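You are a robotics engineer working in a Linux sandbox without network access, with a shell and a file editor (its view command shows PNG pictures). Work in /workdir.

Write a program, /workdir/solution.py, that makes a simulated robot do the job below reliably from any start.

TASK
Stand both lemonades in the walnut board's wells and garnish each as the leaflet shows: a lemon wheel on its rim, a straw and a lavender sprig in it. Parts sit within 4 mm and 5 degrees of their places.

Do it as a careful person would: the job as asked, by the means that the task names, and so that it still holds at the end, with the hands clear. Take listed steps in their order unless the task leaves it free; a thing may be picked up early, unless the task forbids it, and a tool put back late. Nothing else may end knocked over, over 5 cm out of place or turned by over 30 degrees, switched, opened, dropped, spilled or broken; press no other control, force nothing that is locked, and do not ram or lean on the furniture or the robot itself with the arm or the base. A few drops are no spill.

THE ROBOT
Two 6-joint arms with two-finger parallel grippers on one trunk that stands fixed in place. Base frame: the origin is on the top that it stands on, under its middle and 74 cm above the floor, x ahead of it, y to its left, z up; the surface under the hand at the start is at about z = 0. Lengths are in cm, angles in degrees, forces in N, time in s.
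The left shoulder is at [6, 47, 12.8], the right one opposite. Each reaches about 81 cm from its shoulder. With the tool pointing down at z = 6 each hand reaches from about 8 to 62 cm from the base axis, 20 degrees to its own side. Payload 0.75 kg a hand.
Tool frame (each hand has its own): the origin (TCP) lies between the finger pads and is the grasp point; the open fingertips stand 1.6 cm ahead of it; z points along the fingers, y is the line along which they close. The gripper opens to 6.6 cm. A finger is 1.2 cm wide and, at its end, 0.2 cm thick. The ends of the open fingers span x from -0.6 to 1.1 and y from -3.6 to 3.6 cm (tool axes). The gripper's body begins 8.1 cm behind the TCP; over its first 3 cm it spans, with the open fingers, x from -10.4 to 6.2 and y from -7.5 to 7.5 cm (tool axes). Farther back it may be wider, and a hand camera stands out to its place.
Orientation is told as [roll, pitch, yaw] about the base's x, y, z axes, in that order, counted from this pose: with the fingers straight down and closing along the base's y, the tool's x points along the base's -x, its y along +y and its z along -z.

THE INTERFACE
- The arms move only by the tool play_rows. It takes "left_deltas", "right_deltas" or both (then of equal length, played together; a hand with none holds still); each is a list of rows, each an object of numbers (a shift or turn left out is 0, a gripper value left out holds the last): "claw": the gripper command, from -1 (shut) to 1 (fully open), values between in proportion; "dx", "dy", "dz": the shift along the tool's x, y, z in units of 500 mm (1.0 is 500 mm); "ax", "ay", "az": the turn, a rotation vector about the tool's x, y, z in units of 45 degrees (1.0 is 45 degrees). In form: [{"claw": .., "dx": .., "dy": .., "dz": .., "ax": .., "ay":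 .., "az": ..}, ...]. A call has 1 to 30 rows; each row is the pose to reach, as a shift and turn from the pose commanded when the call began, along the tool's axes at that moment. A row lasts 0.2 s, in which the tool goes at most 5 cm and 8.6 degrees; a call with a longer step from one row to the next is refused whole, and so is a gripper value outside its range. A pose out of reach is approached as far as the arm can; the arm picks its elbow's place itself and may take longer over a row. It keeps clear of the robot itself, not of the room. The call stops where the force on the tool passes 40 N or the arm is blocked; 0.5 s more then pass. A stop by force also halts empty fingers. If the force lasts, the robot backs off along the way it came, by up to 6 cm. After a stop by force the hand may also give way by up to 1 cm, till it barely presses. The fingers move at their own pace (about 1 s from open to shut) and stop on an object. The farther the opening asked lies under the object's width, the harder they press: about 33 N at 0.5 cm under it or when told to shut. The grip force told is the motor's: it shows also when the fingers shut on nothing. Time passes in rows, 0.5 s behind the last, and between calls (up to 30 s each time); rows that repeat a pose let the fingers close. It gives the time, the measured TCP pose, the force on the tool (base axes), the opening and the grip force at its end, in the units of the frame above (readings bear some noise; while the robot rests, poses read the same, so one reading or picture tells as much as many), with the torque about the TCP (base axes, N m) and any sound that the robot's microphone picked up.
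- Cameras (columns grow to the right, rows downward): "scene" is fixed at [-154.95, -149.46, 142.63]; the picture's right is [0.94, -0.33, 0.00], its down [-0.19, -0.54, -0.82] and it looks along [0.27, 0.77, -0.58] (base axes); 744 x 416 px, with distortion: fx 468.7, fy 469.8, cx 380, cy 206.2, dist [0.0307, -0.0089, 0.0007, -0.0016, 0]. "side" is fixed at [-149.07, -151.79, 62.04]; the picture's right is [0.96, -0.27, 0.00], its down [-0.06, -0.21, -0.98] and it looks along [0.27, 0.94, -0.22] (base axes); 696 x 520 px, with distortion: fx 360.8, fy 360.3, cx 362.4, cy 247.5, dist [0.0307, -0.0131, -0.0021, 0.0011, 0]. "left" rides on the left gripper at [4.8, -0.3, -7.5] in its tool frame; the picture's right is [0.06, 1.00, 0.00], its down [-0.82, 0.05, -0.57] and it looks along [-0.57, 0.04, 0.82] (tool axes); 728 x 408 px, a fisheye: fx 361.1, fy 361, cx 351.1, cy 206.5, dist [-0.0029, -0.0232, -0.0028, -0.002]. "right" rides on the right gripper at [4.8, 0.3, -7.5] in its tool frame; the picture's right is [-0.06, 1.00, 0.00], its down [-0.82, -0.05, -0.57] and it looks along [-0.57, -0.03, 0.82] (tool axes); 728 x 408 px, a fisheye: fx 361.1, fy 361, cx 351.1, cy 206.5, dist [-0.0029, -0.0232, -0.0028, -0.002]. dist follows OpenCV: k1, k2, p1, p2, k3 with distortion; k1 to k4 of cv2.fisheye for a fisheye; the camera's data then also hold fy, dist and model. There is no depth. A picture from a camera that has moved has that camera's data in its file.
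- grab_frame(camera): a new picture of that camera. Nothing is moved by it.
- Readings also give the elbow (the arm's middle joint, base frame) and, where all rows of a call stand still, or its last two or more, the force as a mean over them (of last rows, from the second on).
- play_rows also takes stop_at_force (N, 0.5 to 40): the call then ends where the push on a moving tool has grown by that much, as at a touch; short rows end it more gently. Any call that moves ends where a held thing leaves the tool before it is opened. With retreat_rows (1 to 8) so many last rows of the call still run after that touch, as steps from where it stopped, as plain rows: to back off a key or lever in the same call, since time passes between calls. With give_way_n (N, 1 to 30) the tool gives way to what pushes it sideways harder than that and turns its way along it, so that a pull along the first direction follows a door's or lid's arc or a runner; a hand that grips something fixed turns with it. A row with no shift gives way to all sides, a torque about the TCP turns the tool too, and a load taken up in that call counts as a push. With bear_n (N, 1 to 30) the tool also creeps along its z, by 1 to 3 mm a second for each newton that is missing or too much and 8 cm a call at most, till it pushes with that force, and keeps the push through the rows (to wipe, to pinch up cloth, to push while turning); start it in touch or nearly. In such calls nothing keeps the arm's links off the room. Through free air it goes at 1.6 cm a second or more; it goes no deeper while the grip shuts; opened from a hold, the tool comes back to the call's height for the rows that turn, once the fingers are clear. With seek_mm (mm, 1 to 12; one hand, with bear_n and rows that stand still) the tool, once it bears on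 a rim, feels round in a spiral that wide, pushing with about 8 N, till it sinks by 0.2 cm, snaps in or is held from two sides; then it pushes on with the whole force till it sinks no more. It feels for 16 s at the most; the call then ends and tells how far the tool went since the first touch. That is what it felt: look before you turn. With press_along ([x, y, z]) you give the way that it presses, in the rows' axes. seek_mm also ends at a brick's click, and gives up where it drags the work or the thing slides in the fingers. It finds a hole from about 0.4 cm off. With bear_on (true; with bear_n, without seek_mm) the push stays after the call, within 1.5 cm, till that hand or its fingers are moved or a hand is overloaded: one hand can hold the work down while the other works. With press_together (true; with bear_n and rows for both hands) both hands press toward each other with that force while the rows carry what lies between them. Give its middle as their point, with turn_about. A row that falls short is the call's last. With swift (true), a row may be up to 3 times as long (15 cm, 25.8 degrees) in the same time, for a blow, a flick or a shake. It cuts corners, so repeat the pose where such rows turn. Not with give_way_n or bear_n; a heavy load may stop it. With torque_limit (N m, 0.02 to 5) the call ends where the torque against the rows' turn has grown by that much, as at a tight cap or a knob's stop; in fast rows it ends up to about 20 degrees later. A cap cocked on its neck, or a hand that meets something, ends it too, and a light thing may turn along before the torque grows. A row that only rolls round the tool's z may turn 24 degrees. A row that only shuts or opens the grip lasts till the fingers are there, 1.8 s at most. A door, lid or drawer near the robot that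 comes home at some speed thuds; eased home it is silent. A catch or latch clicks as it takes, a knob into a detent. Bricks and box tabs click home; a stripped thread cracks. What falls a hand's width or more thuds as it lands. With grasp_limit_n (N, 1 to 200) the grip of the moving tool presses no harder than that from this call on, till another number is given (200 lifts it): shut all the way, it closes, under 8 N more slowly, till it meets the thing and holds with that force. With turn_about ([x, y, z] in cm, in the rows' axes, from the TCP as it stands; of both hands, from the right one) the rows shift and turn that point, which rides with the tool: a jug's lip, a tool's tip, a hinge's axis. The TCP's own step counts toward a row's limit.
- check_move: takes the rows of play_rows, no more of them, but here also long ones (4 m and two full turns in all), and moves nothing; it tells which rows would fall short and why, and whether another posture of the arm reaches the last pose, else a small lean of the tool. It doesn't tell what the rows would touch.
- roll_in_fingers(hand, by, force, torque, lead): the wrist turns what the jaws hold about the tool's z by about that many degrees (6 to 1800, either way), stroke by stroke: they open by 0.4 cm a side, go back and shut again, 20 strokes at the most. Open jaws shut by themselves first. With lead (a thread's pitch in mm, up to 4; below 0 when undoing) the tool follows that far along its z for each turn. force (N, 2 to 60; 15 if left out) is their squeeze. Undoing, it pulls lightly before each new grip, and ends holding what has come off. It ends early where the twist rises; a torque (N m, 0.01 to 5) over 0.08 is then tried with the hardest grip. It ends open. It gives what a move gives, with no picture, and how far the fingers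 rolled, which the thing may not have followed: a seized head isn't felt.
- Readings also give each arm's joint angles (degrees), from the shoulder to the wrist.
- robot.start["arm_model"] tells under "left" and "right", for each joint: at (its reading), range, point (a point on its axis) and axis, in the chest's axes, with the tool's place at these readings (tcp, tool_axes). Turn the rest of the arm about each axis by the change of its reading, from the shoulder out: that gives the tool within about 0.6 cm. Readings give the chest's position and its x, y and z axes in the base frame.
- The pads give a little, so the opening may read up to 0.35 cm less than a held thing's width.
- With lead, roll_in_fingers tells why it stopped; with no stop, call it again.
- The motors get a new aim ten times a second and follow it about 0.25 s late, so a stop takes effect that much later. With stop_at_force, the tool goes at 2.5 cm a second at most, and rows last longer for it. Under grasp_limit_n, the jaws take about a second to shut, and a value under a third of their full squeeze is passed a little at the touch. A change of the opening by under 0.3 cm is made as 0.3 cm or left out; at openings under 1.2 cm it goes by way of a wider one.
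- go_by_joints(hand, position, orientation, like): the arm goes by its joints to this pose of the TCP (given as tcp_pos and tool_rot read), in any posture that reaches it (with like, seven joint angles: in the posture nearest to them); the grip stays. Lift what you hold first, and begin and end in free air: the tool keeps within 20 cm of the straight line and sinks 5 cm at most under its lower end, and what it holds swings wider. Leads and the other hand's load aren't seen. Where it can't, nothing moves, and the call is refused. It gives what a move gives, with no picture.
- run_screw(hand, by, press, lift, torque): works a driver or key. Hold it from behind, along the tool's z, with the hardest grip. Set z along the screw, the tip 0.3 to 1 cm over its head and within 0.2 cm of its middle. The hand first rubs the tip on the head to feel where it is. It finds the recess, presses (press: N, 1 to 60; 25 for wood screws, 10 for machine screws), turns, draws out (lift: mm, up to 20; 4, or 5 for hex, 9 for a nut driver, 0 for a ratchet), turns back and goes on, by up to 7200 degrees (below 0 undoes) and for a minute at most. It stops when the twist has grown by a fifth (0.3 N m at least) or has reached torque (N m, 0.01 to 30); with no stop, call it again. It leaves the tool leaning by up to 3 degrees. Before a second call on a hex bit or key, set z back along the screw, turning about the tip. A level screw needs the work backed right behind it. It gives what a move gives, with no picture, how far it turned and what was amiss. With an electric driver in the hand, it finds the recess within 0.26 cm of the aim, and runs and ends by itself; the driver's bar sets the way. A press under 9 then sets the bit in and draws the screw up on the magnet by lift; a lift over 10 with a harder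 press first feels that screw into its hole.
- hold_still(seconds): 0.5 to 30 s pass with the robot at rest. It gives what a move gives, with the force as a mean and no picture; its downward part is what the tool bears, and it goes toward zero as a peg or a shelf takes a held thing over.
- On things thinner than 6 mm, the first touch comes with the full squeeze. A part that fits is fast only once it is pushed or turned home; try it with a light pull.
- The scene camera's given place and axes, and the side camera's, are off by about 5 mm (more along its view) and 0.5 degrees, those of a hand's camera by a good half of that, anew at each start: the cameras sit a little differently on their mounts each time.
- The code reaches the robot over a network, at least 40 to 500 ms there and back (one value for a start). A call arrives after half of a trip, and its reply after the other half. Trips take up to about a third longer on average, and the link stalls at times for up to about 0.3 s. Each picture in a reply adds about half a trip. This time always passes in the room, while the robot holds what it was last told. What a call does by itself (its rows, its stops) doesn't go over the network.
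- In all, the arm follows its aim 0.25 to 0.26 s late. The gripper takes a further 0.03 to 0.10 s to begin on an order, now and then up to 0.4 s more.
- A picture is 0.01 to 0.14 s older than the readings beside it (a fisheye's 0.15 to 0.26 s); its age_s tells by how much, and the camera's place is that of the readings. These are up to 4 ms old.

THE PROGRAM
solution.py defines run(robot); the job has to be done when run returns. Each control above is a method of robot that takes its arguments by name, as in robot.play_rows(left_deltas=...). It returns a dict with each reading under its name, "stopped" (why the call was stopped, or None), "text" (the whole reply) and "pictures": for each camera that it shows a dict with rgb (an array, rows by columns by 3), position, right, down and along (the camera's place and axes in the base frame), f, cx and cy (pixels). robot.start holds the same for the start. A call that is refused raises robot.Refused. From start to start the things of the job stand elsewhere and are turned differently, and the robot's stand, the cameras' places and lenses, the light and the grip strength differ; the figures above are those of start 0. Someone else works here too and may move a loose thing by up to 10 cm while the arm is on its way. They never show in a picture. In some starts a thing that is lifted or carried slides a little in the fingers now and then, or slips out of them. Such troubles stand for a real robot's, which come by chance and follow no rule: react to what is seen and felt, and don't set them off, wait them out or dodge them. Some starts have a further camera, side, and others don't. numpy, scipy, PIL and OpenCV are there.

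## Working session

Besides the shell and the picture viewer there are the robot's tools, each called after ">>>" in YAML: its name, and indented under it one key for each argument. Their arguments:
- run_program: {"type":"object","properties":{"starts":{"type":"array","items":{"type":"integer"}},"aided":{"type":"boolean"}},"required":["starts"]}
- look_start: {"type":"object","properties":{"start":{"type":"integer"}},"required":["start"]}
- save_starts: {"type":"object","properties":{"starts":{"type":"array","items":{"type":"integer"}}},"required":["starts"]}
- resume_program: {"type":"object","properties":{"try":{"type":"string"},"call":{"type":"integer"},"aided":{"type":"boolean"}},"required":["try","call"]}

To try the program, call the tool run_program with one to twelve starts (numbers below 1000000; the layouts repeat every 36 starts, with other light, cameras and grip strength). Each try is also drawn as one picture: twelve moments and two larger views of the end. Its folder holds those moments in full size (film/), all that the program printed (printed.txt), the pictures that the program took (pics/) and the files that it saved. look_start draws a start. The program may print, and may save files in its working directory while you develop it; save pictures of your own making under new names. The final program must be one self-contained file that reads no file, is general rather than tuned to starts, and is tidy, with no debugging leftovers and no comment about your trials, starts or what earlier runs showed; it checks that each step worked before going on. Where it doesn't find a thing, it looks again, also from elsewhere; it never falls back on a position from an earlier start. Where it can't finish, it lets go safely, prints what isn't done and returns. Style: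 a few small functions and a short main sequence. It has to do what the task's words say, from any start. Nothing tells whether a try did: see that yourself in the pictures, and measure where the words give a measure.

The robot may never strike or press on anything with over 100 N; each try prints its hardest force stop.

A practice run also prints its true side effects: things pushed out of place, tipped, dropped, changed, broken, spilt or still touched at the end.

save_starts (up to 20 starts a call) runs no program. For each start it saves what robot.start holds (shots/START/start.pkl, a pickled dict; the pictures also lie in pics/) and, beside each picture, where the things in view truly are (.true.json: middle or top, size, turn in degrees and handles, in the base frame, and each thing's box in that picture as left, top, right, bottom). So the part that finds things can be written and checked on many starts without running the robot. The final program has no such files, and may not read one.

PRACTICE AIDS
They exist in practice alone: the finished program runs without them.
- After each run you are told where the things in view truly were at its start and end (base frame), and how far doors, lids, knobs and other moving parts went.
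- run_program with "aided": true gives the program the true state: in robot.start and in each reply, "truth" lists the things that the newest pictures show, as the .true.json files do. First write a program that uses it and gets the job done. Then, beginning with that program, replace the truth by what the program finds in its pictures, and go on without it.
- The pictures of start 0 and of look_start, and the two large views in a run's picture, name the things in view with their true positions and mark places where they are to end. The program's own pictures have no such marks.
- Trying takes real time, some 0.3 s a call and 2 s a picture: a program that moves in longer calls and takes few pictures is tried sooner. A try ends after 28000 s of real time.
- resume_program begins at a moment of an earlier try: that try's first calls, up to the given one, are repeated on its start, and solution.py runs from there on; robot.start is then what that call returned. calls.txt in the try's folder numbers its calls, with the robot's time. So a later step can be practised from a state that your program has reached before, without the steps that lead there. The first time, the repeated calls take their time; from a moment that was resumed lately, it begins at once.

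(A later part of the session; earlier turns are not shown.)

```bash
cd /workdir; cat src/c_things.py
```

```text
# ---------------------------------------------------------------- things
# An outline is a list of curves: points, tangents, outward normals, and a function that tells how much a
# spot looks like that edge (1 and more: enough). It gets at(map, pixels outward) and the pixels to a cm.

def rise(at, name, offset=0.0):
    """How much a map grows outward."""
    return at(name, offset + 0.8) - at(name, offset - 0.8)


def trough(at, name, half):
    """How much lower a map is in a stripe of some half width than on both sides of it."""
    return np.minimum(rise(at, name, half), -rise(at, name, -half))


def prism(eye, rim, normals, up, low, high, count=5):
    """The outline of a prism as an eye sees it."""
    facing, parts = dot(eye - rim, normals) > 0, []
    for height, out in ((low, -up), (high, up)):
        edge = facing != (dot(eye - height * up, out) > 0)
        parts.append((rim[edge] + height * up, np.cross(up, normals[edge]), np.where(facing[:, None], out, normals)[edge]))
    for i in np.flatnonzero(facing != np.roll(facing, 1)):
        parts.append(line(rim[i] + low * up, rim[i] + high * up, normals[i], count))
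    return joined(parts)


def line(a, b, outward, count):
    return np.linspace(a, b, count + 2)[1:-1], np.tile(b - a, (count, 1)), np.tile(outward, (count, 1))


def joined(parts):
    return tuple(map(np.concatenate, zip(*parts)))


def column(low, high, radius, step):
    """Balls [x, y, z, radius] along the z axis."""
    heights = np.linspace(low + radius, high - radius, int(np.ceil((high - low - 2 * radius) / step)) + 1)
    return np.c_[np.outer(heights, Z), np.full(len(heights), radius)]


class Thing:
    """A thing at a pose. Its p is the point by which it is gripped, GRIP above the origin of its shape.

    To find it: its HUE shows over the heights CORE, with RADIUS; at the start p is REST high, it is turned
    like one of TURNS and known to within SPREAD. A picture of it should show its MARKS. BALLS fill it.
    To take it: the HAND, opened WIDE, leans by one of PITCHES and TILTS, comes from one of SPINS, at their HARMS,
    shuts toward GAP with FORCE, lifts it by LIFT and carries it at PACE; it is then known to within HELD, but may
    slide down by SLIDES. To set it: SEAT is the place of its origin (outward, back, up) from the middle of a glass's
    foot; the hand comes from one of SIDES, at their COSTS, halts at STAGES off that place and lets go DROP above it;
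    it is then known to within LOOSE, and has to be within LEEWAY.
    """
    GRIP, FUZZ, TURNS, HELD, LOOSE = 0.0, 0.025, [np.eye(3)], spread(0.6, 3), spread(0.6, 3)
    WIDE, FORCE, PACE, TILTS, SLIDES, HARMS, COSTS = 3.0, 200, 2.0, [0], [0], 0, 0
    SPINS = SIDES = np.arange(0, 360, 6)

    def __init__(self, p, R):
        self.p, self.R = p, R

    def place(self, points):
        return self.p + (points - self.GRIP * Z) @ self.R.T

    def local(self, points):
        return (points - self.p) @ self.R + self.GRIP * Z

    def moved(self, change):
        return type(self)(self.p + change[:3], turn(change[3:]) @ self.R)

    def slid(self, up):
        return type(self)(self.p + up * self.R[:, 2], self.R)

    def carried(self, p, R):
        return type(self)(p + R @ self.p, R @ self.R)

    def seen_from(self, p, R):
        return type(self)(R.T @ (self.p - p), R.T @ self.R)

    def balls(self):
        return self.place(self.BALLS[:, :3]), self.BALLS[:, 3]

    def marks(self):
        return self.MARKS

    def stand(self):
        """What it stands in at the start, as [x, y, radius, bottom, top]."""
        return np.r_[self.p[:2], 0, 0, 0]

    def slumped(self, glass):
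        """Other poses in which it may come to rest at a glass."""
        return []


class Fingers(Thing):
    """The open fingers, in tool axes."""

    def outline(self, eye):
        edges = zip(FINGER_EDGES, FINGER_EDGES[1:], (X, -Y, -Y), (14, 6, 16))
        curve = map(finger_points, joined(line(*edge) for edge in edges), (OPEN, 0, 0))
        return [(*curve, lambda at, cm: 18 * rise(at, "blue") * (at("blue", -4) < 0.35))]


class Board(Thing):
    """The board, with its x toward the left well."""
    HALF, CORNER, TOP, FLOOR, WELLS, WELL_RADIUS = np.array([12.5, 6.0]), 2.58, 1.7, 0.8, np.outer([6, -6], X), 2.73
    BALLS = np.array([[x, y, -1.3, 3.0] for x in np.linspace(-9.8, 9.8, 6) for y in (-3.3, 0, 3.3)])
    MARKS = np.array([[x, y, 1.7] for x in (-12, 0, 12) for y in (-5.5, 5.5)])

    def rim(self, count):
        points = ring(count)[:, :2] * self.HALF
        points /= np.abs(points / self.HALF).max(1, keepdims=True)
        core = np.clip(points, self.CORNER - self.HALF, self.HALF - self.CORNER)
        normals = np.c_[unit(points - core), np.zeros(count)]
        return np.c_[core, np.zeros(count)] + self.CORNER * normals, normals

    def outline(self, eye):
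        def edge(at, cm):
            wood = np.maximum(at("warm", -2.5), at("warm", -4.5)) - at("warm", 3) > 0.1
            return 22 * rise(at, "blue") * wood * (at("blue", 3) > 0.25)

        def well_edge(at, cm):
            return 11 * rise(at, "light") * (at("red", 2.5) > 0.1) * (at("red", -4) > 0.1) * (at("yellow", -4) > 0)

        curves = [(*prism(eye, *self.rim(140), Z, 0, self.TOP, 1), edge)]
        for well in self.WELLS:
            far = ring(40)[dot(ring(40), unit(well - eye)) > 0.15]
            curves.append((well + self.TOP * Z + self.WELL_RADIUS * far, np.cross(Z, far), far, well_edge))
        return curves


class Glass(Thing):
    NAME, HUE, CORE, RADIUS, REST = "glass", "drink", (6, 11), 2.0, 11.5
    GRIP, HEIGHT, LEVEL, RIM = 11.5, 15.0, 11.15, 2.8
    BALLS, SPREAD = column(0, 15, 2.9, 2), spread((1, 1, 0.3), 0.2)
    MARKS = np.vstack([np.outer([0.5, 7], Z), 2.8 * ring(4) + 15 * Z])
    HAND, WIDE, PITCHES, GAP, LIFT, PACE, SLIDES = "left", OPEN, (30, 22, 38, 46), 4.9, 4.5, 1.0, (0, 1.3, 2.6)
    SEAT, STAGES, DROP, LEEWAY = (0, 0, 0), np.outer([4.6, 1.2, 0.35], Z), -0.1, (0.6, 0.6, 0.5)

    def outline(self, eye):
        def rim(at, cm):
            outer, inner = (side * rise(at, "light", side * np.maximum(0.8, 0.09 * cm)) for side in (1, -1))
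            return 9 * np.minimum(np.abs(outer), np.abs(inner)) * (outer * inner > 0)

        def wall(at, cm):
            beyond = np.max([np.hypot(6 * rise(at, "light", d), 16 * rise(at, "yellow", d)) for d in (2.5, 4)], 0)
            step = 16 * np.maximum(rise(at, "yellow"), 0) + 6 * np.abs(rise(at, "light"))
            return step * (at("yellow", 2.5) > -0.05) - 0.7 * beyond

        points, along, outward = prism(eye, 2.6 * ring(36), ring(36), Z, 0, self.LEVEL, 14)
        points[:, :2] *= np.interp(points[:, 2:], [0, 10.5, self.LEVEL], [2.47, 2.7, 2.5]) / 2.6
        top = self.HEIGHT * Z + self.RIM * ring(60)
        return [(top, np.cross(Z, ring(60)), ring(60), rim), (points, along, outward, wall)]


class Wheel(Thing):
    """A lemon wheel about its middle, with y across its faces and the slit downward.

    It is soft, so it is carried lightly and held FIRM only to push it onto the rim.
    """
    NAME, HUE, CORE, RADIUS, REST = "lemon wheel", "lemon", (0.6, 2.2), 0.8, 4.9
    GRIP, TURNS, TILTS = 1.7, about(Z, np.array([-60, 0, 60])), (0, -8, 8, -15, 15)
    HELD, LOOSE = spread(0.6, 0.8), spread(0.6, (0.8, 0.8, 4))
    SPINS = SIDES = np.array([0, 180])
    BALLS = np.array([[2 * np.cos(a), 0, 2 * np.sin(a), 0.5] for a in np.radians(np.arange(0, 360, 20))])
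    SPREAD, MARKS = spread((1, 1, 0.3), (0.5, 0.5, 20)), np.array([[2.4, 0, 0], [-2.4, 0, 0], [0, 0, -2], [0, 0, 0]])
    HAND, PITCHES, FORCE, FIRM, GAP, LIFT = "right", (35, 28, 42, 20, 50, 10, 58, 0), 2, 5, 0, 4.5
    SEAT, STAGES, DROP, LEEWAY = (2.8, 0, 14.6), np.outer([5, 3.3, 0.5], Z), -0.05, (0.45, 0.36, 0.5)

    def stand(self):
        return np.r_[(self.p + 3.3 * self.R[:, 0] * np.sign(self.R[0, 0]))[:2], 4.8, 0, 3.6]

    def outline(self, eye):
        def edge(at, cm):
            return -7 * rise(at, "yellow") * (at("yellow", -2) > 0.4) * (at("red", -2) < 0.35)

        normals = ring(60)[:, [0, 2, 1]]
        curve = prism(eye, 2.5 * normals, normals, Y, -0.35, 0.35)
        curves = [(*(part[(np.abs(curve[0][:, 0]) > 0.6) | (curve[0][:, 2] > 0)] for part in curve), edge)]
        if abs(unit(eye)[1]) > 0.5:
            face = 0.35 * np.sign(eye[1]) * Y
            slit = joined(line(face + [0.2 * s, 0, -1.9], face + [0.2 * s, 0, 0.2], -s * X, 7) for s in (1, -1))
            curves.append((*slit, edge))
        return curves


class Stick(Thing):
    """A thing that stays on its foot only if it is let go just so. Its risk weighs how far foot and top are off.

    In the fingers it is WATCHED at two heights; by how much more it drifts at one of them shows only beyond some BLUR.
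    """
    PITCHES = 55, 48, 62, 40
    STAGES = np.array([(-5.4, 0, 4), (-5.4, 0, 0.6), (-5.4, 0, 15.5), (0, -0.5, 15.5), (0, -0.5, 1.7)])

    def sunk(self):
        """How much of its length is hidden in the drink, or in what it stands in."""
        foot = self.place(0 * Z)[2]
        return np.clip(((12.2 if foot > 1.4 else 7) - foot) / self.R[2, 2], 0, 12)

    def marks(self):
        return self.MARKS[self.MARKS[:, 2] >= self.sunk()]

    def slumped(self, glass):
        foot = self.place(0 * Z)
        axes = unit(glass.place(2.3 * ring(12) + glass.HEIGHT * Z) - foot)
        return [type(self)(foot + self.GRIP * axis, swing(self.R[:, 2], axis) @ self.R) for axis in axes]


class Straw(Stick):
    NAME, HUE, CORE, RADIUS, REST = "straw", "copper", (7, 19.5), 0.3, 18.9
    GRIP, LENGTH, WATCHED, BLUR = 18.3, 20.0, (19, 14.8), np.inf
    BALLS, SPREAD, MARKS = column(0, 20, 0.45, 1), spread((1, 1, 0.3), 0.7), np.outer([0, 4, 8, 11, 14, 17], Z)
    HAND, GAP, LIFT = "right", 0.35, 6.5
    SEAT, DROP, LEEWAY = (-0.62, 0.64, 1.2), 0.45, (0.38, 0.38, 1.5)

    @staticmethod
    def risk(foot, top):
        return max(*np.abs(top) / (0.1, 0.1, 0.14), np.hypot(*(top - foot)[:2]) / 0.14)

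    def bare(self):
        return BareStraw(self.p, self.R)

    def stand(self):
        return np.r_[self.p[:2], 4, 0, 5]

    def outline(self, eye):
        def edge(at, cm):
            return -8 * rise(at, "warm") * (at("red", -np.maximum(1.5, 0.15 * cm)) > 0.22)

        return [(*prism(eye, 0.4 * ring(16), ring(16), Z, self.sunk(), self.LENGTH, 40), edge)]


class Sprig(Stick):
    """Its stem is too thin to stand on, so its head is leant on the straw's top.

    Their axes are TOUCH apart there, and at least SPAN at the foot. The head slides off unless foot, head and
    straw are in line. The fingers point along that line, to catch it if it does.
    The head bears a squeeze along its x or y, but not between the two.
    """
    NAME, HUE, CORE, RADIUS, REST = "lavender sprig", "bloom", (20.3, 21.9), 0.4, 20.5
    GRIP, LENGTH, WATCHED, BLUR = 21.6, 23.0, (21.2, 18.1), 0.033
    TOUCH, SPAN, FUZZ = 1.06, 1.7, 0.08
    TURNS, SIDES = about(Z, np.arange(0, 360, 60)) @ about(Y, 23) @ about(Z, -19), np.arange(216, 325, 6)
    HARMS, COSTS = (wrap(Thing.SPINS, 0, 90) / 6) ** 2, ((SIDES - 270) / 15) ** 2
    BALLS, SPREAD = np.vstack([column(0, 17.7, 0.3, 1), column(17.7, 23, 0.6, 1)]), spread((1, 1, 0.3), (3, 3, 25))
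    MARKS = np.outer([0, 2, 7, 11, 15, 17, 19], Z)
    HAND, GAP, LIFT = "left", 0.75, 9.5
    SEAT, DROP, LEEWAY = (-0.68, -1.1, 1.2), 0.2, (0.55, 0.55, 1.5)

    @staticmethod
    def risk(foot, top):
        return max(*np.abs(top) / (0.1, 0.08, 0.12), abs(foot[1]) / 0.12, abs(1.5 * top[0] - foot[0]) / 0.08)

    def bare(self):
        return BareStem(self.p, self.R)

    def stand(self):
        return np.r_[self.place(4.9 * Z)[:2], 2.8, 0, 7]

    def outline(self, eye):
        def head(at, cm):
            inside = np.mean([at("yellow", d * cm) for d in (-0.4, -0.2, 0, 0.2, 0.4)], 0)
            return 9 * (np.minimum(at("yellow", -0.75 * cm), at("yellow", 0.75 * cm)) - inside) * (inside < -0.08)

        def stem(at, cm):
            core = np.mean([at("leaf", d * cm) for d in (-0.24, -0.12, -0.06, 0, 0, 0.06, 0.12, 0.24)], 0)
            return 5 * core * (1 - np.minimum(at("leaf", -1.2 * cm), at("leaf", 1.2 * cm))) * (
                1 + np.clip(trough(at, "light", np.maximum(0.8, 0.12 * cm)), 0, 0.3))

        def end(at, cm):
            return 7 * (at("yellow", 0.25 * cm) - at("yellow", -0.25 * cm)) * (at("yellow", -0.25 * cm) < -0.1)

        side = unit(np.cross(Z, eye))
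        ends = joined(line(z * Z - 0.3 * side, z * Z + 0.3 * side, s * Z, 3) for z, s in ((17.6, -1), (22.7, 1)))
        bloom, stalk = line(17.8 * Z, 22.6 * Z, side, 20), line(self.sunk() * Z, 17.6 * Z, side, 44)
        return [(*bloom, head), (*stalk, stem), (*ends, end)]


class BareStraw(Straw):
    """A straw that shows from end to end."""

    def sunk(self):
        return 0


class BareStem(Sprig):
    """A sprig's stem that shows from end to end, with the board behind its foot."""
    FUZZ = 0.01

    def sunk(self):
        return 0

    def outline(self, eye):
        def stem(at, cm):
            half = np.maximum(0.8, 0.1 * cm)
            dark, green = np.maximum([trough(at, "light", half), trough(at, "red", half + 0.5)], 0)
            return 10 * dark * (at("red") < 0) + 40 * green

        def foot(at, cm):
            inside, outside = ([at("red", side * d) for d in (3, 5, 8)] for side in (-1, 1))
            return 20 * rise(at, "red") * (np.min(outside, 0) > np.max(inside, 0) + 0.05)

        side = unit(np.cross(Z, eye))
        return [(*line(0.2 * Z, 17.5 * Z, side, 100), stem), (*line(-0.07 * (Z + side), -0.07 * (Z - side), -Z, 3), foot)]


KINDS = Glass, Wheel, Straw, Sprig


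def varied(views, point, count):
    """Some of the views, near to a point and from directions that differ."""
    sights = np.array([view.p - point for view in views]).reshape(-1, 3)
    apart, chosen = np.ones(len(views)), []
    for _ in range(min(count, len(views))):
        chosen.append(np.argmax(apart / np.linalg.norm(sights, axis=1)))
        apart = np.minimum(apart, np.linalg.norm(unit(sights) - unit(sights[chosen[-1]]), axis=1))
    return [views[i] for i in chosen]


def spot(kind, views, low, high):
    """Things of a kind that stand between two corners, the surest first: where the views agree on their hue."""
    cells = grid(low, high, 0.4)
    heights = kind.REST - kind.GRIP + np.linspace(*kind.CORE, 5)
    points = np.dstack([cells, np.zeros(cells.shape[:2])])[:, :, None] + np.outer(heights, Z)
    votes = count = 0
    for view in views:
        pixels = view.pixels(points)
        shown = view.shows(pixels)
        votes, count = votes + np.mean(view.at(kind.HUE, pixels) * shown, -1), count + shown.mean(-1)
    score = gaussian_filter(np.maximum(votes / (count + 0.8) - 0.3, 0), kind.RADIUS / 0.8) - 0.02
    fits = []
    for cell in peaks(score, cells, 6, 4):
        p = np.r_[cell, kind.REST]
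        near = varied([view for view in views if view.shows(view.pixels(p[None]))[0]], p, 6)
        if len(near) > 1:
            spreads = [STRAY] * len(near) + [kind.SPREAD]
            tries = [measure(near, [kind(p, R)], spreads, (1.5, 0.8, 0.4)) for R in kind.TURNS]
            fits.append(measure(near, max(tries, key=lambda fit: fit.hits.sum()).things, spreads))
    return sorted(fits, key=quality, reverse=True)


def spot_board(view, count=3):
    """Likely poses of the board: a walnut patch of its shape on bright ground."""
    cells = grid((-10, -45), (50, 45), 0.5)
    pixels = view.pixels(np.dstack([cells, np.full(cells.shape[:2], 1.2)]))
    wood, shown = view.at("walnut", pixels), view.shows(pixels)
    bright = (view.at("blue", pixels) > 0.4) * (view.at("red", pixels) < 0.1)
    scores, turns = [], about(Z, np.arange(0, 180, 6))
    for R in turns:
        local = np.abs(grid((-17, -17), (17.1, 17.1), 0.5) @ R[:2, :2])
        inner, outer = (np.all(local < Board.HALF + margin, -1) * 1.0 for margin in (0, 3))
        scores.append(sum(cv2.filter2D(image * shown, -1, kernel, borderType=cv2.BORDER_CONSTANT) for image, kernel in
                          ((wood - 0.3 - 0.5 * bright, inner), (0.3 * bright - wood, outer - inner))))
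    places = np.dstack([cells, np.argmax(scores, 0)])
    return [Board(np.r_[x, y, 0], turns[int(i)]) for x, y, i in peaks(np.max(scores, 0), places, count, 5)]
```

```bash
cd /workdir; cat src/d_arm.py; for s in 88 93 89; do echo == $s; cat runs/114_start$s/printed.txt; ls runs/114_start$s; ls runs/114_start$s/pics | wc -l; done
```

```text
# ---------------------------------------------------------------- arms

# The hand as balls [x, y, z, radius] in tool axes; the fingers' y is counted from the pad.
FINGER_BALLS = np.array([[0.3, 0.1, 1.1, 0.55], [0.3, 0.4, 0.1, 0.75], [0.2, 0.9, -1.2, 1.0], [0.8, 1.4, -2.7, 1.2],
                         [-0.9, 1.4, -2.7, 1.2], [1.0, 1.6, -4.6, 1.4], [-1.5, 1.6, -4.6, 1.4], [0.6, 2.0, -6.8, 1.8],
                         [-1.5, 2.0, -6.8, 1.8]])
BODY_BALLS = np.array([[-0.4, y, -10.6, 3.0] for y in (-5.2, -1.8, 1.8, 5.2)] + [
    [5.0, 0, -8.3, 1.6], [-8.0, 0, -10.6, 3.0], [-4.5, 0, -11.5, 2.6], [0, 0, -14.5, 4.0], [0, 0, -20, 3.6]])
# Prior spreads of an arm's calibration: six joint offsets, a shift, and a turn of the camera.
CALIBRATION_SPREAD = np.array([1.5, 1.2, 1.2, 3.5, 1.8, 3.5, 0.35, 0.35, 0.25, 0.2, 0.2, 0.2])


class Arm:
    """One arm: where it truly is, what its camera sees, and how to move it against its joints' friction."""

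    def __init__(self, robot, hand):
        self.robot, self.hand = robot, hand
        self.calibration, self.slack = np.zeros(12), np.zeros(6)
        self.held = None  # in tool axes, turned about its z to suit the fingers
        self.spin = np.eye(3)  # turns it back to its own axes
        self.origin = None  # the poses after and before lifting it
        self.read(robot.start)
        p, R = forward(hand, self.q)[:2]
        self.picture = robot.start["pictures"][hand]
        axes = Rotation.from_matrix(np.array([self.picture[name] for name in ("right", "down", "along")], float).T)
        self.given_mount = self.mount = R.T @ (self.picture["position"] - p), R.T @ axes.as_matrix()

    def call(self, control, **arguments):
        try:
            return getattr(self.robot, control)(**arguments)
        except self.robot.Refused as refusal:
            raise Trouble(f"the {self.hand} arm refuses: {refusal}") from refusal

    def read(self, reply):
        R = Rotation.from_euler("xyz", reply[self.hand + "_tool_rot"], degrees=True).as_matrix() @ DOWN
        self.q = inverse(self.hand, np.array(reply[self.hand + "_tcp_pos"], float), R)
        self.gap, self.squeeze, self.reply = reply[self.hand + "_finger_gap"], reply[self.hand + "_gripper_force"], reply

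    def true_tool(self, q, calibration=None):
        calibration = self.calibration if calibration is None else calibration
        p, R = forward(self.hand, q + calibration[:6])[:2]
        return p + calibration[6:9], R

    def true_mount(self, calibration=None):
        D = turn((self.calibration if calibration is None else calibration)[9:])
        return 1.6 * Z + D @ (self.mount[0] - 1.6 * Z), D @ self.mount[1]

    @property
    def tool(self):
        return self.true_tool(self.q)

    @property
    def pose(self):
        return pose_of(self.hand, *self.tool)

    @property
    def homeward(self):
        return unit((shoulder(self.hand) - self.tool[0]) * [1, 1, 0])

    @property
    def upright_pitch(self):
        """The pitch at which the held thing is upright."""
        return np.degrees(np.arctan2(-self.held.R[0, 2], -self.held.R[2, 2]))

    def joints(self, poses):
        """The readings at which the tool truly has these poses."""
        return inverse(self.hand, poses[..., :3] - self.calibration[6:9], axes_of(poses)) - self.calibration[:6]

    def view_of(self, picture, q, gap):
        view = View(picture, self.true_tool(q), self.true_mount(), gap)
        view.q = q
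        return view

    def look(self):
        self.read(self.call("hold_still", seconds=0.5))
        self.check_hold()
        return self.view_of(self.call("grab_frame", camera=self.hand)["pictures"][self.hand], self.q, self.gap)

    def check_hold(self):
        if self.held and (self.gap < 0.15 or self.squeeze < 0.8):
            thing, self.held = self.held.carried(*self.tool), None
            raise Slipped(self, thing)

    def balls(self, poses, opened=0):
        """Centres and radii of balls that fill the arm, the hand and its load (or the hand opened so wide) at some poses."""
        load, sizes = self.held.balls() if self.held and not opened else (np.zeros((0, 3)), [])
        local = np.vstack([finger_points(FINGER_BALLS[:, :3], opened or self.gap), BODY_BALLS[:, :3], load])
        hand = poses[..., None, :3] + local @ np.swapaxes(axes_of(poses), -1, -2)
        elbow, wrist = forward(self.hand, self.joints(poses))[2:]
        links = [shoulder(self.hand) + t * (elbow - shoulder(self.hand)) for t in (0.8, 1)]
        links += [elbow + t * (wrist - elbow) for t in (0.2, 0.4, 0.6, 0.8)]
        radii = np.r_[np.tile(FINGER_BALLS[:, 3], 2), BODY_BALLS[:, 3], sizes, [3.2] * 6]
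        return np.concatenate([hand, np.stack(links, -2)], -2), radii

    def rows(self, poses):
        """The rows through some poses. Each joint is led by its sag and its friction's dead band, and eased at the end."""
        slack, last, aims = self.slack, self.q, [self.q + FRICTION * self.slack]
        for q in self.joints(poses):
            slack, last = np.clip(slack + (q - last) / 0.05, -1, 1), q
            aims.append(q + FRICTION * slack)
        aims = np.array(aims + [aims[-1], last])
        elbow, wrist = forward(self.hand, aims)[2:]
        aims[:, 1] -= 0.02 * np.linalg.norm((wrist - shoulder(self.hand))[:, :2], axis=1)
        aims[:, 2] -= 0.017 * np.linalg.norm((wrist - elbow)[:, :2], axis=1)
        p, R = forward(self.hand, aims)[:2]
        rows = np.c_[(p[1:] - p[0]) @ R[0] / 50, turned_by(R[0].T @ R[1:]) / 45]
        return {self.hand + "_deltas": [dict(zip(("dx", "dy", "dz", "ax", "ay", "az"), row)) for row in rows.tolist()]}

    def can_follow(self, corners):
        """Whether the robot keeps clear of itself on a way."""
        poses = polyline([self.pose, *corners], 1, 2)
        poses = poses[np.unique(np.linspace(1, len(poses) - 1, 28).astype(int))]
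        return "meet the robot" not in self.call("check_move", **self.rows(poses))["text"]

    def play(self, poses):
        self.read(self.call("play_rows", **self.rows(poses)))
        self.slack = np.clip(0.4 * (self.joints(poses[-1]) - self.q) / FRICTION, -1, 1)
        self.check_hold()
        if self.reply["stopped"]:
            raise Trouble(f"the {self.hand} arm was stopped: {self.reply['stopped']}")
        if np.linalg.norm(self.tool[0] - poses[-1, :3]) > (0.5 if "out of reach" in self.reply["text"] else 1.8):
            raise Trouble(f"the {self.hand} arm falls short of its aim")

    def move(self, *corners, step=2.5):
        """Go straight from corner to corner."""
        poses = polyline([self.pose, *corners], step, 2 * step)[1:]
        for part in np.array_split(poses, int(np.ceil(len(poses) / 27))):
            self.play(part)

    def settle(self, goal, within=0.1, tries=6, step=1.0):
        """Move to a pose and correct till the readings agree with it."""
        for _ in range(tries):
            self.move(goal, step=step)
            p, R = self.tool
            miss = turned_by(R @ axes_of(goal).T)
            if np.all(np.abs(p - goal[:3]) < within) and np.hypot(*miss[:2]) < 0.5 and abs(miss[2]) < 0.8:
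                return

    def grip(self, *gaps, force=None):
        """Bring the fingers to one opening after another."""
        limit = {"grasp_limit_n": force} if force else {}
        rows = [{"claw": float(np.clip(2 * gap / OPEN - 1, -1, 1))} for gap in gaps for _ in range(4)]
        self.read(self.call("play_rows", **{self.hand + "_deltas": rows}, **limit))


def polyline(corners, step, turn_step):
    """Poses along straight lines between corners, evenly spaced."""
    poses = [corners[0]]
    for a, b in zip(corners, corners[1:]):
        n = max(np.linalg.norm((b - a)[:3]) / step, turning(a, b) / turn_step, 1)
        poses += list(np.linspace(a, b, int(np.ceil(n)) + 1)[1:])
    return np.array(poses)


def turning(a, b):
    """An upper bound on the angle through which the tool turns from pose a to pose b."""
    yaw, pitch, tilt = np.moveaxis(np.abs(b - a)[..., 3:], -1, 0)
    lean = np.sin(np.radians(np.maximum(np.abs(a[..., 4]), np.abs(b[..., 4]))))
    return np.sqrt(yaw ** 2 + pitch ** 2 + tilt ** 2 + 2 * yaw * tilt * lean)


def fit_mount(arm, views):
    """Find where the camera sits on the hand, from the open fingers' edges in the mean of some pictures."""
    picture = dict(views[0].picture, rgb=np.mean([view.picture["rgb"] for view in views], 0))
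    view = View(picture, (np.zeros(3), np.eye(3)), arm.given_mount, OPEN)
    view.free[:] = 1
    fit = measure([view], [Fingers(np.zeros(3), np.eye(3))], [spread(0.25, 0.3), FIXED], (0.6, 0.3, 0.15, 0.07, 0.04))
    if fit.hits.sum() > 0.6 * fit.shown.sum():
        arm.mount = fit.views[0].p, fit.views[0].R


def sight_board(view, guesses):
    """Measure a view's camera against the board; None if the board is near none of the guesses.

    Gives the guess, and a function that tells how badly a camera pose and a board go with the picture.
    """
    fits = [measure([view], [guess], [spread(2, 3), FIXED], (2, 1.2, 0.6, 0.3, 0.2)) for guess in guesses]
    fit = max(fits, key=lambda fit: fit.hits.sum() ** 2 / (fit.shown.sum() + 1), default=None)
    if not fit or fit.hits.sum() < max(70, 0.6 * fit.shown.sum()):
        return None
    seen, guess = fit.views[0], fit.things[0]
    eye, axes, lever = seen.p, seen.R, seen.tool[0] - seen.p
    whiten = np.linalg.inv(np.linalg.cholesky(fit.covariance[:6, :6] + np.diag(spread(0.1, 0.2) ** 2)))

    def misfit(p, R, board):
        D = guess.R @ board.R.T @ R @ axes.T
        return whiten @ np.r_[guess.place(board.local(p)) - eye + D @ lever - lever, turned_by(D)]

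    return guess, misfit


def calibrate(arms, sightings, board):
    """Fit both arms' calibrations and the board's pose to all sightings (arm, readings, misfit) of the board."""
    def board_at(x):
        return board.moved(np.r_[x[:2], 0, 0, 0, x[2]])

    def misfits(x):
        rows = [x[3:] / np.tile(CALIBRATION_SPREAD, len(arms))]
        for arm, q, misfit in sightings:
            calibration = x[3:].reshape(-1, 12)[arms.index(arm)]
            (p, R), (eye, axes) = arm.true_tool(q, calibration), arm.true_mount(calibration)
            row = misfit(p + R @ eye, R @ axes, board_at(x))
            rows.append(row / (1 + row @ row / 40) ** 0.25)
        return np.concatenate(rows)

    x = least_squares(misfits, np.concatenate([np.zeros(3)] + [arm.calibration for arm in arms]), max_nfev=12).x
    for arm, calibration in zip(arms, x[3:].reshape(-1, 12)):
        arm.calibration = calibration
    return board_at(x)
== 88
the right straw is not in its place
the left straw is not in its place
the left lavender sprig is not in its place
the left straw is not in its place
the left lemon wheel is not in its place
the left lavender sprig is not in its place
the right lavender sprig is not in its place
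the right straw is not in its place
the right straw is not in its place
the left arm has no clear way to where it is needed
the right straw is not in its place
the left arm has no clear way to where it is needed
the right straw is not in its place
the left arm has no clear way to where it is needed
the right straw is not in its place
the left arm has no clear way to where it is needed
the right straw is not in its place
the right lavender sprig is not in its place
the right straw is not in its place
the right lavender sprig is not in its place
the right straw is not in its place
the right lavender sprig is not in its place
the lavender sprig has slipped out of the fingers
the right straw is not in its place
the right lavender sprig is not in its place
the lavender sprig has slipped out of the fingers
the right straw is not in its place
the right lavender sprig is not in its place
the right straw is not in its place
the right lavender sprig is not in its place
the right straw is not in its place
the right lavender sprig is not in its place
Not done: the right straw is not seen in its place.
Not done: the right lavender sprig is not seen in its place.
calls.txt
film
film.png
pics
printed.txt
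solution.py
1338
== 93
the right lemon wheel is not in its place
the right lavender sprig is not in its place
the right straw is not in its place
the right lavender sprig is not in its place
the right straw is not in its place
the left arm has no clear way to where it is needed
the right straw is not in its place
the left arm has no clear way to where it is needed
the right straw is not in its place
the left arm has no clear way to where it is needed
the right straw is not in its place
the left arm has no clear way to where it is needed
the right straw is not in its place
the left arm has no clear way to where it is needed
the right straw is not in its place
the right lavender sprig is not in its place
the lavender sprig has slipped out of the fingers
the right straw is not in its place
the right lavender sprig is not in its place
the right straw is not in its place
the right lavender sprig is not in its place
the right straw is not in its place
the right lavender sprig is not in its place
the right straw is not in its place
the right lavender sprig is not in its place
the right straw is not in its place
the right lavender sprig is not in its place
the right straw is not in its place
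the right lavender sprig is not in its place
the right straw is not in its place
Not done: the right straw is not seen in its place.
Not done: the right lavender sprig is not seen in its place.
calls.txt
film
film.png
pics
printed.txt
solution.py
1090
== 89
the right lavender sprig is not in its place
the right straw is not in its place
the right straw is not in its place
the left straw is not in its place
the left lavender sprig is not in its place
the left straw is not in its place
the right straw is not in its place
the right lavender sprig is not in its place
the right straw is not in its place
the right straw is not in its place
the left lemon wheel is not in its place
the left lavender sprig is not in its place
the left arm has no clear way to where it is needed
the left lemon wheel is not in its place
the left lavender sprig is not in its place
the left arm has no clear way to where it is needed
the left lemon wheel is not in its place
the left lavender sprig is not in its place
the left arm has no clear way to where it is needed
the left lemon wheel is not in its place
the left lavender sprig is not in its place
the left arm has no clear way to where it is needed
the left lemon wheel is not in its place
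the left lavender sprig is not in its place
the left arm has no clear way to where it is needed
the left lemon wheel is not in its place
the left lavender sprig is not in its place
Not done: the left lemon wheel is not seen in its place.
calls.txt
film
film.png
pics
printed.txt
solution.py
1218
```

```bash
cd /workdir; cat dev/sheet.py; cat dev/events.py; cat dev/grips.py; cat dev/rel.py; cat dev/mk.sh; cat dev/tol.py; head -30 runs/114_start88/calls.txt; wc -l runs/114_start*/calls.txt
```

```text
import cv2,numpy as np,glob,sys
run,a,b=sys.argv[1],int(sys.argv[2]),int(sys.argv[3])
hand=sys.argv[4] if len(sys.argv)>4 else ''
fs=sorted((f for f in glob.glob(f'/workdir/runs/{run}/pics/*{hand}.png') if a<=int(f.split('/')[-1].split('_')[0])<=b),key=lambda f:int(f.split('/')[-1].split('_')[0]))
ims=[]
for f in fs:
    im=cv2.resize(cv2.imread(f),(728,408))[::-1,::-1].copy()
    im=cv2.resize(im[60:,130:620],None,fx=0.8,fy=0.8,interpolation=cv2.INTER_AREA)
    cv2.putText(im,f.split('/')[-1][:-4],(4,16),0,0.55,(0,255,255),2); ims.append(im)
n=4;ims+=[0*ims[0]]*(-len(ims)%n)
cv2.imwrite('/tmp/v.png',np.vstack([np.hstack(ims[i:i+n]) for i in range(0,len(ims),n)]));print(len(fs))
"""picture numbers and hands in order, compact"""
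import sys,glob
run=sys.argv[1];a=int(sys.argv[2])
pics=sorted((f.split('/')[-1][:-4] for f in glob.glob(f'/workdir/runs/{run}/pics/*.png') if not f.split('/')[-1].startswith('000')),key=lambda f:int(f.split('_')[0]))
print(' '.join(p.split('_')[0]+p.split('_')[1][0] for p in pics if int(p.split('_')[0])>=a))
import sys,glob
run=sys.argv[1]
calls=[l.split() for l in open(f'/workdir/runs/{run}/calls.txt') if l.split() and l.split()[0].isdigit()]
pics=sorted((f.split('/')[-1][:-4] for f in glob.glob(f'/workdir/runs/{run}/pics/*.png') if not f.split('/')[-1].startswith('000')),key=lambda f:int(f.split('_')[0]))
k=0;out=[];t0=0
for c in calls:
    n,t,name=int(c[0]),float(c[1]),c[3]
    if name=='grab_frame':
        out.append(f'[{n}:{pics[k] if k<len(pics) else "?"}]');k+=1
    elif name=='play_rows': out.append(f'p{t-t0:.1f}')
    elif name=='check_move': out.append('c')
    t0=t
    if n<int(sys.argv[2]): out=[]
print(k,len(pics));print(' '.join(out))
"""usage: rel.py RUN pic pic ... -> zoomed crops of the finger region"""
import cv2,numpy as np,sys,glob
run=sys.argv[1];ims=[]
for n in sys.argv[2:]:
    f=glob.glob(f'/workdir/runs/{run}/pics/{int(n):03d}_*.png')[0]
    im=cv2.resize(cv2.imread(f),(728,408))[::-1,::-1]
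    im=cv2.resize(im[160:408,315:440],None,fx=1.25,fy=1.25,interpolation=cv2.INTER_CUBIC)
    im=np.uint8(255*(im/255.)**0.7).copy()
    cv2.putText(im,f.split('/')[-1][:-4],(4,16),0,0.55,(0,255,255),2); ims.append(im)
n=10;ims+=[0*ims[0]]*(-len(ims)%n)
cv2.imwrite('/tmp/v.png',np.vstack([np.hstack(ims[i:i+n]) for i in range(0,len(ims),n)]))
#!/bin/bash
# usage: mk.sh [final | lab.py try call]  -> solution.py, with the dev kit unless final
cd /workdir
if [ "$1" = final ]; then cat src/[a-z]_*.py > solution.py; else cat src/[a-z]_*.py ${1:+dev/$1} dev/devkit.py > solution.py; fi
if [ -n "$2" ]; then echo "SNAP = $(grep "^($3," runs/$2/snaps.txt | tail -1)" >> solution.py; fi
python3 -m py_compile solution.py
"""usage: tol.py < lines 'start: bx by byaw | glass x y, wheel x y yaw, straw x y, sprig x y z | (same for other well)'"""
import sys, numpy as np
for line in sys.stdin:
    if not line.strip(): continue
    name, rest = line.split(':'); b, *wells = [np.array(p.replace(',', ' ').split(), float) for p in rest.split('|')]
    a = np.radians(b[2]); ax = np.array([np.cos(a), np.sin(a)]); out = []
    for w in wells:
        g = w[:2]; o = ax * np.sign((g - b[:2]) @ ax); back = np.array([-ax[1], ax[0]]); back *= np.sign(back[0]); c = b[:2] + 6 * o
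        d = lambda p, u, v, base: np.linalg.norm(p - base - u * o - v * back)
        out.append('gl %.2f wh %.2f/%.2f %+d st %.2f/%.2f sp %.2f/%.2f z%.1f' % (d(g, 0, 0, c), d(w[2:4], 2.8, 0, g), d(w[2:4], 2.8, 0, c), (w[4] - b[2] + 90) % 180 - 90,
            d(w[5:7], -.6, .7, g), d(w[5:7], -.6, .7, c), d(w[7:9], -.6, -.7, g), d(w[7:9], -.6, -.7, c), w[9]))
    print(name, ' || '.join(out))
1 1.7 s play_rows
2 3.7 s play_rows
3 4.0 s check_move
4 7.0 s play_rows
5 7.3 s check_move
6 10.3 s play_rows
7 10.6 s check_move
8 13.2 s play_rows
9 14.5 s hold_still
10 14.8 s grab_frame
11 15.7 s check_move
12 20.7 s play_rows
13 22.0 s hold_still
14 22.3 s grab_frame
15 23.3 s check_move
16 27.5 s play_rows
17 28.8 s hold_still
18 29.2 s grab_frame
19 33.5 s check_move
20 36.5 s play_rows
21 37.8 s hold_still
22 38.1 s grab_frame
23 39.8 s check_move
24 45.6 s play_rows
25 51.4 s play_rows
26 52.7 s hold_still
27 53.0 s grab_frame
28 55.9 s check_move
29 58.3 s play_rows
30 59.6 s hold_still
   946 runs/114_start82/calls.txt
   972 runs/114_start83/calls.txt
   968 runs/114_start84/calls.txt
   963 runs/114_start85/calls.txt
  1112 runs/114_start86/calls.txt
  2820 runs/114_start88/calls.txt
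  2522 runs/114_start89/calls.txt
   968 runs/114_start90/calls.txt
  2289 runs/114_start93/calls.txt
   979 runs/114_start94/calls.txt
   965 runs/114_start95/calls.txt
  1089 runs/114_start96/calls.txt
 16593 total
```

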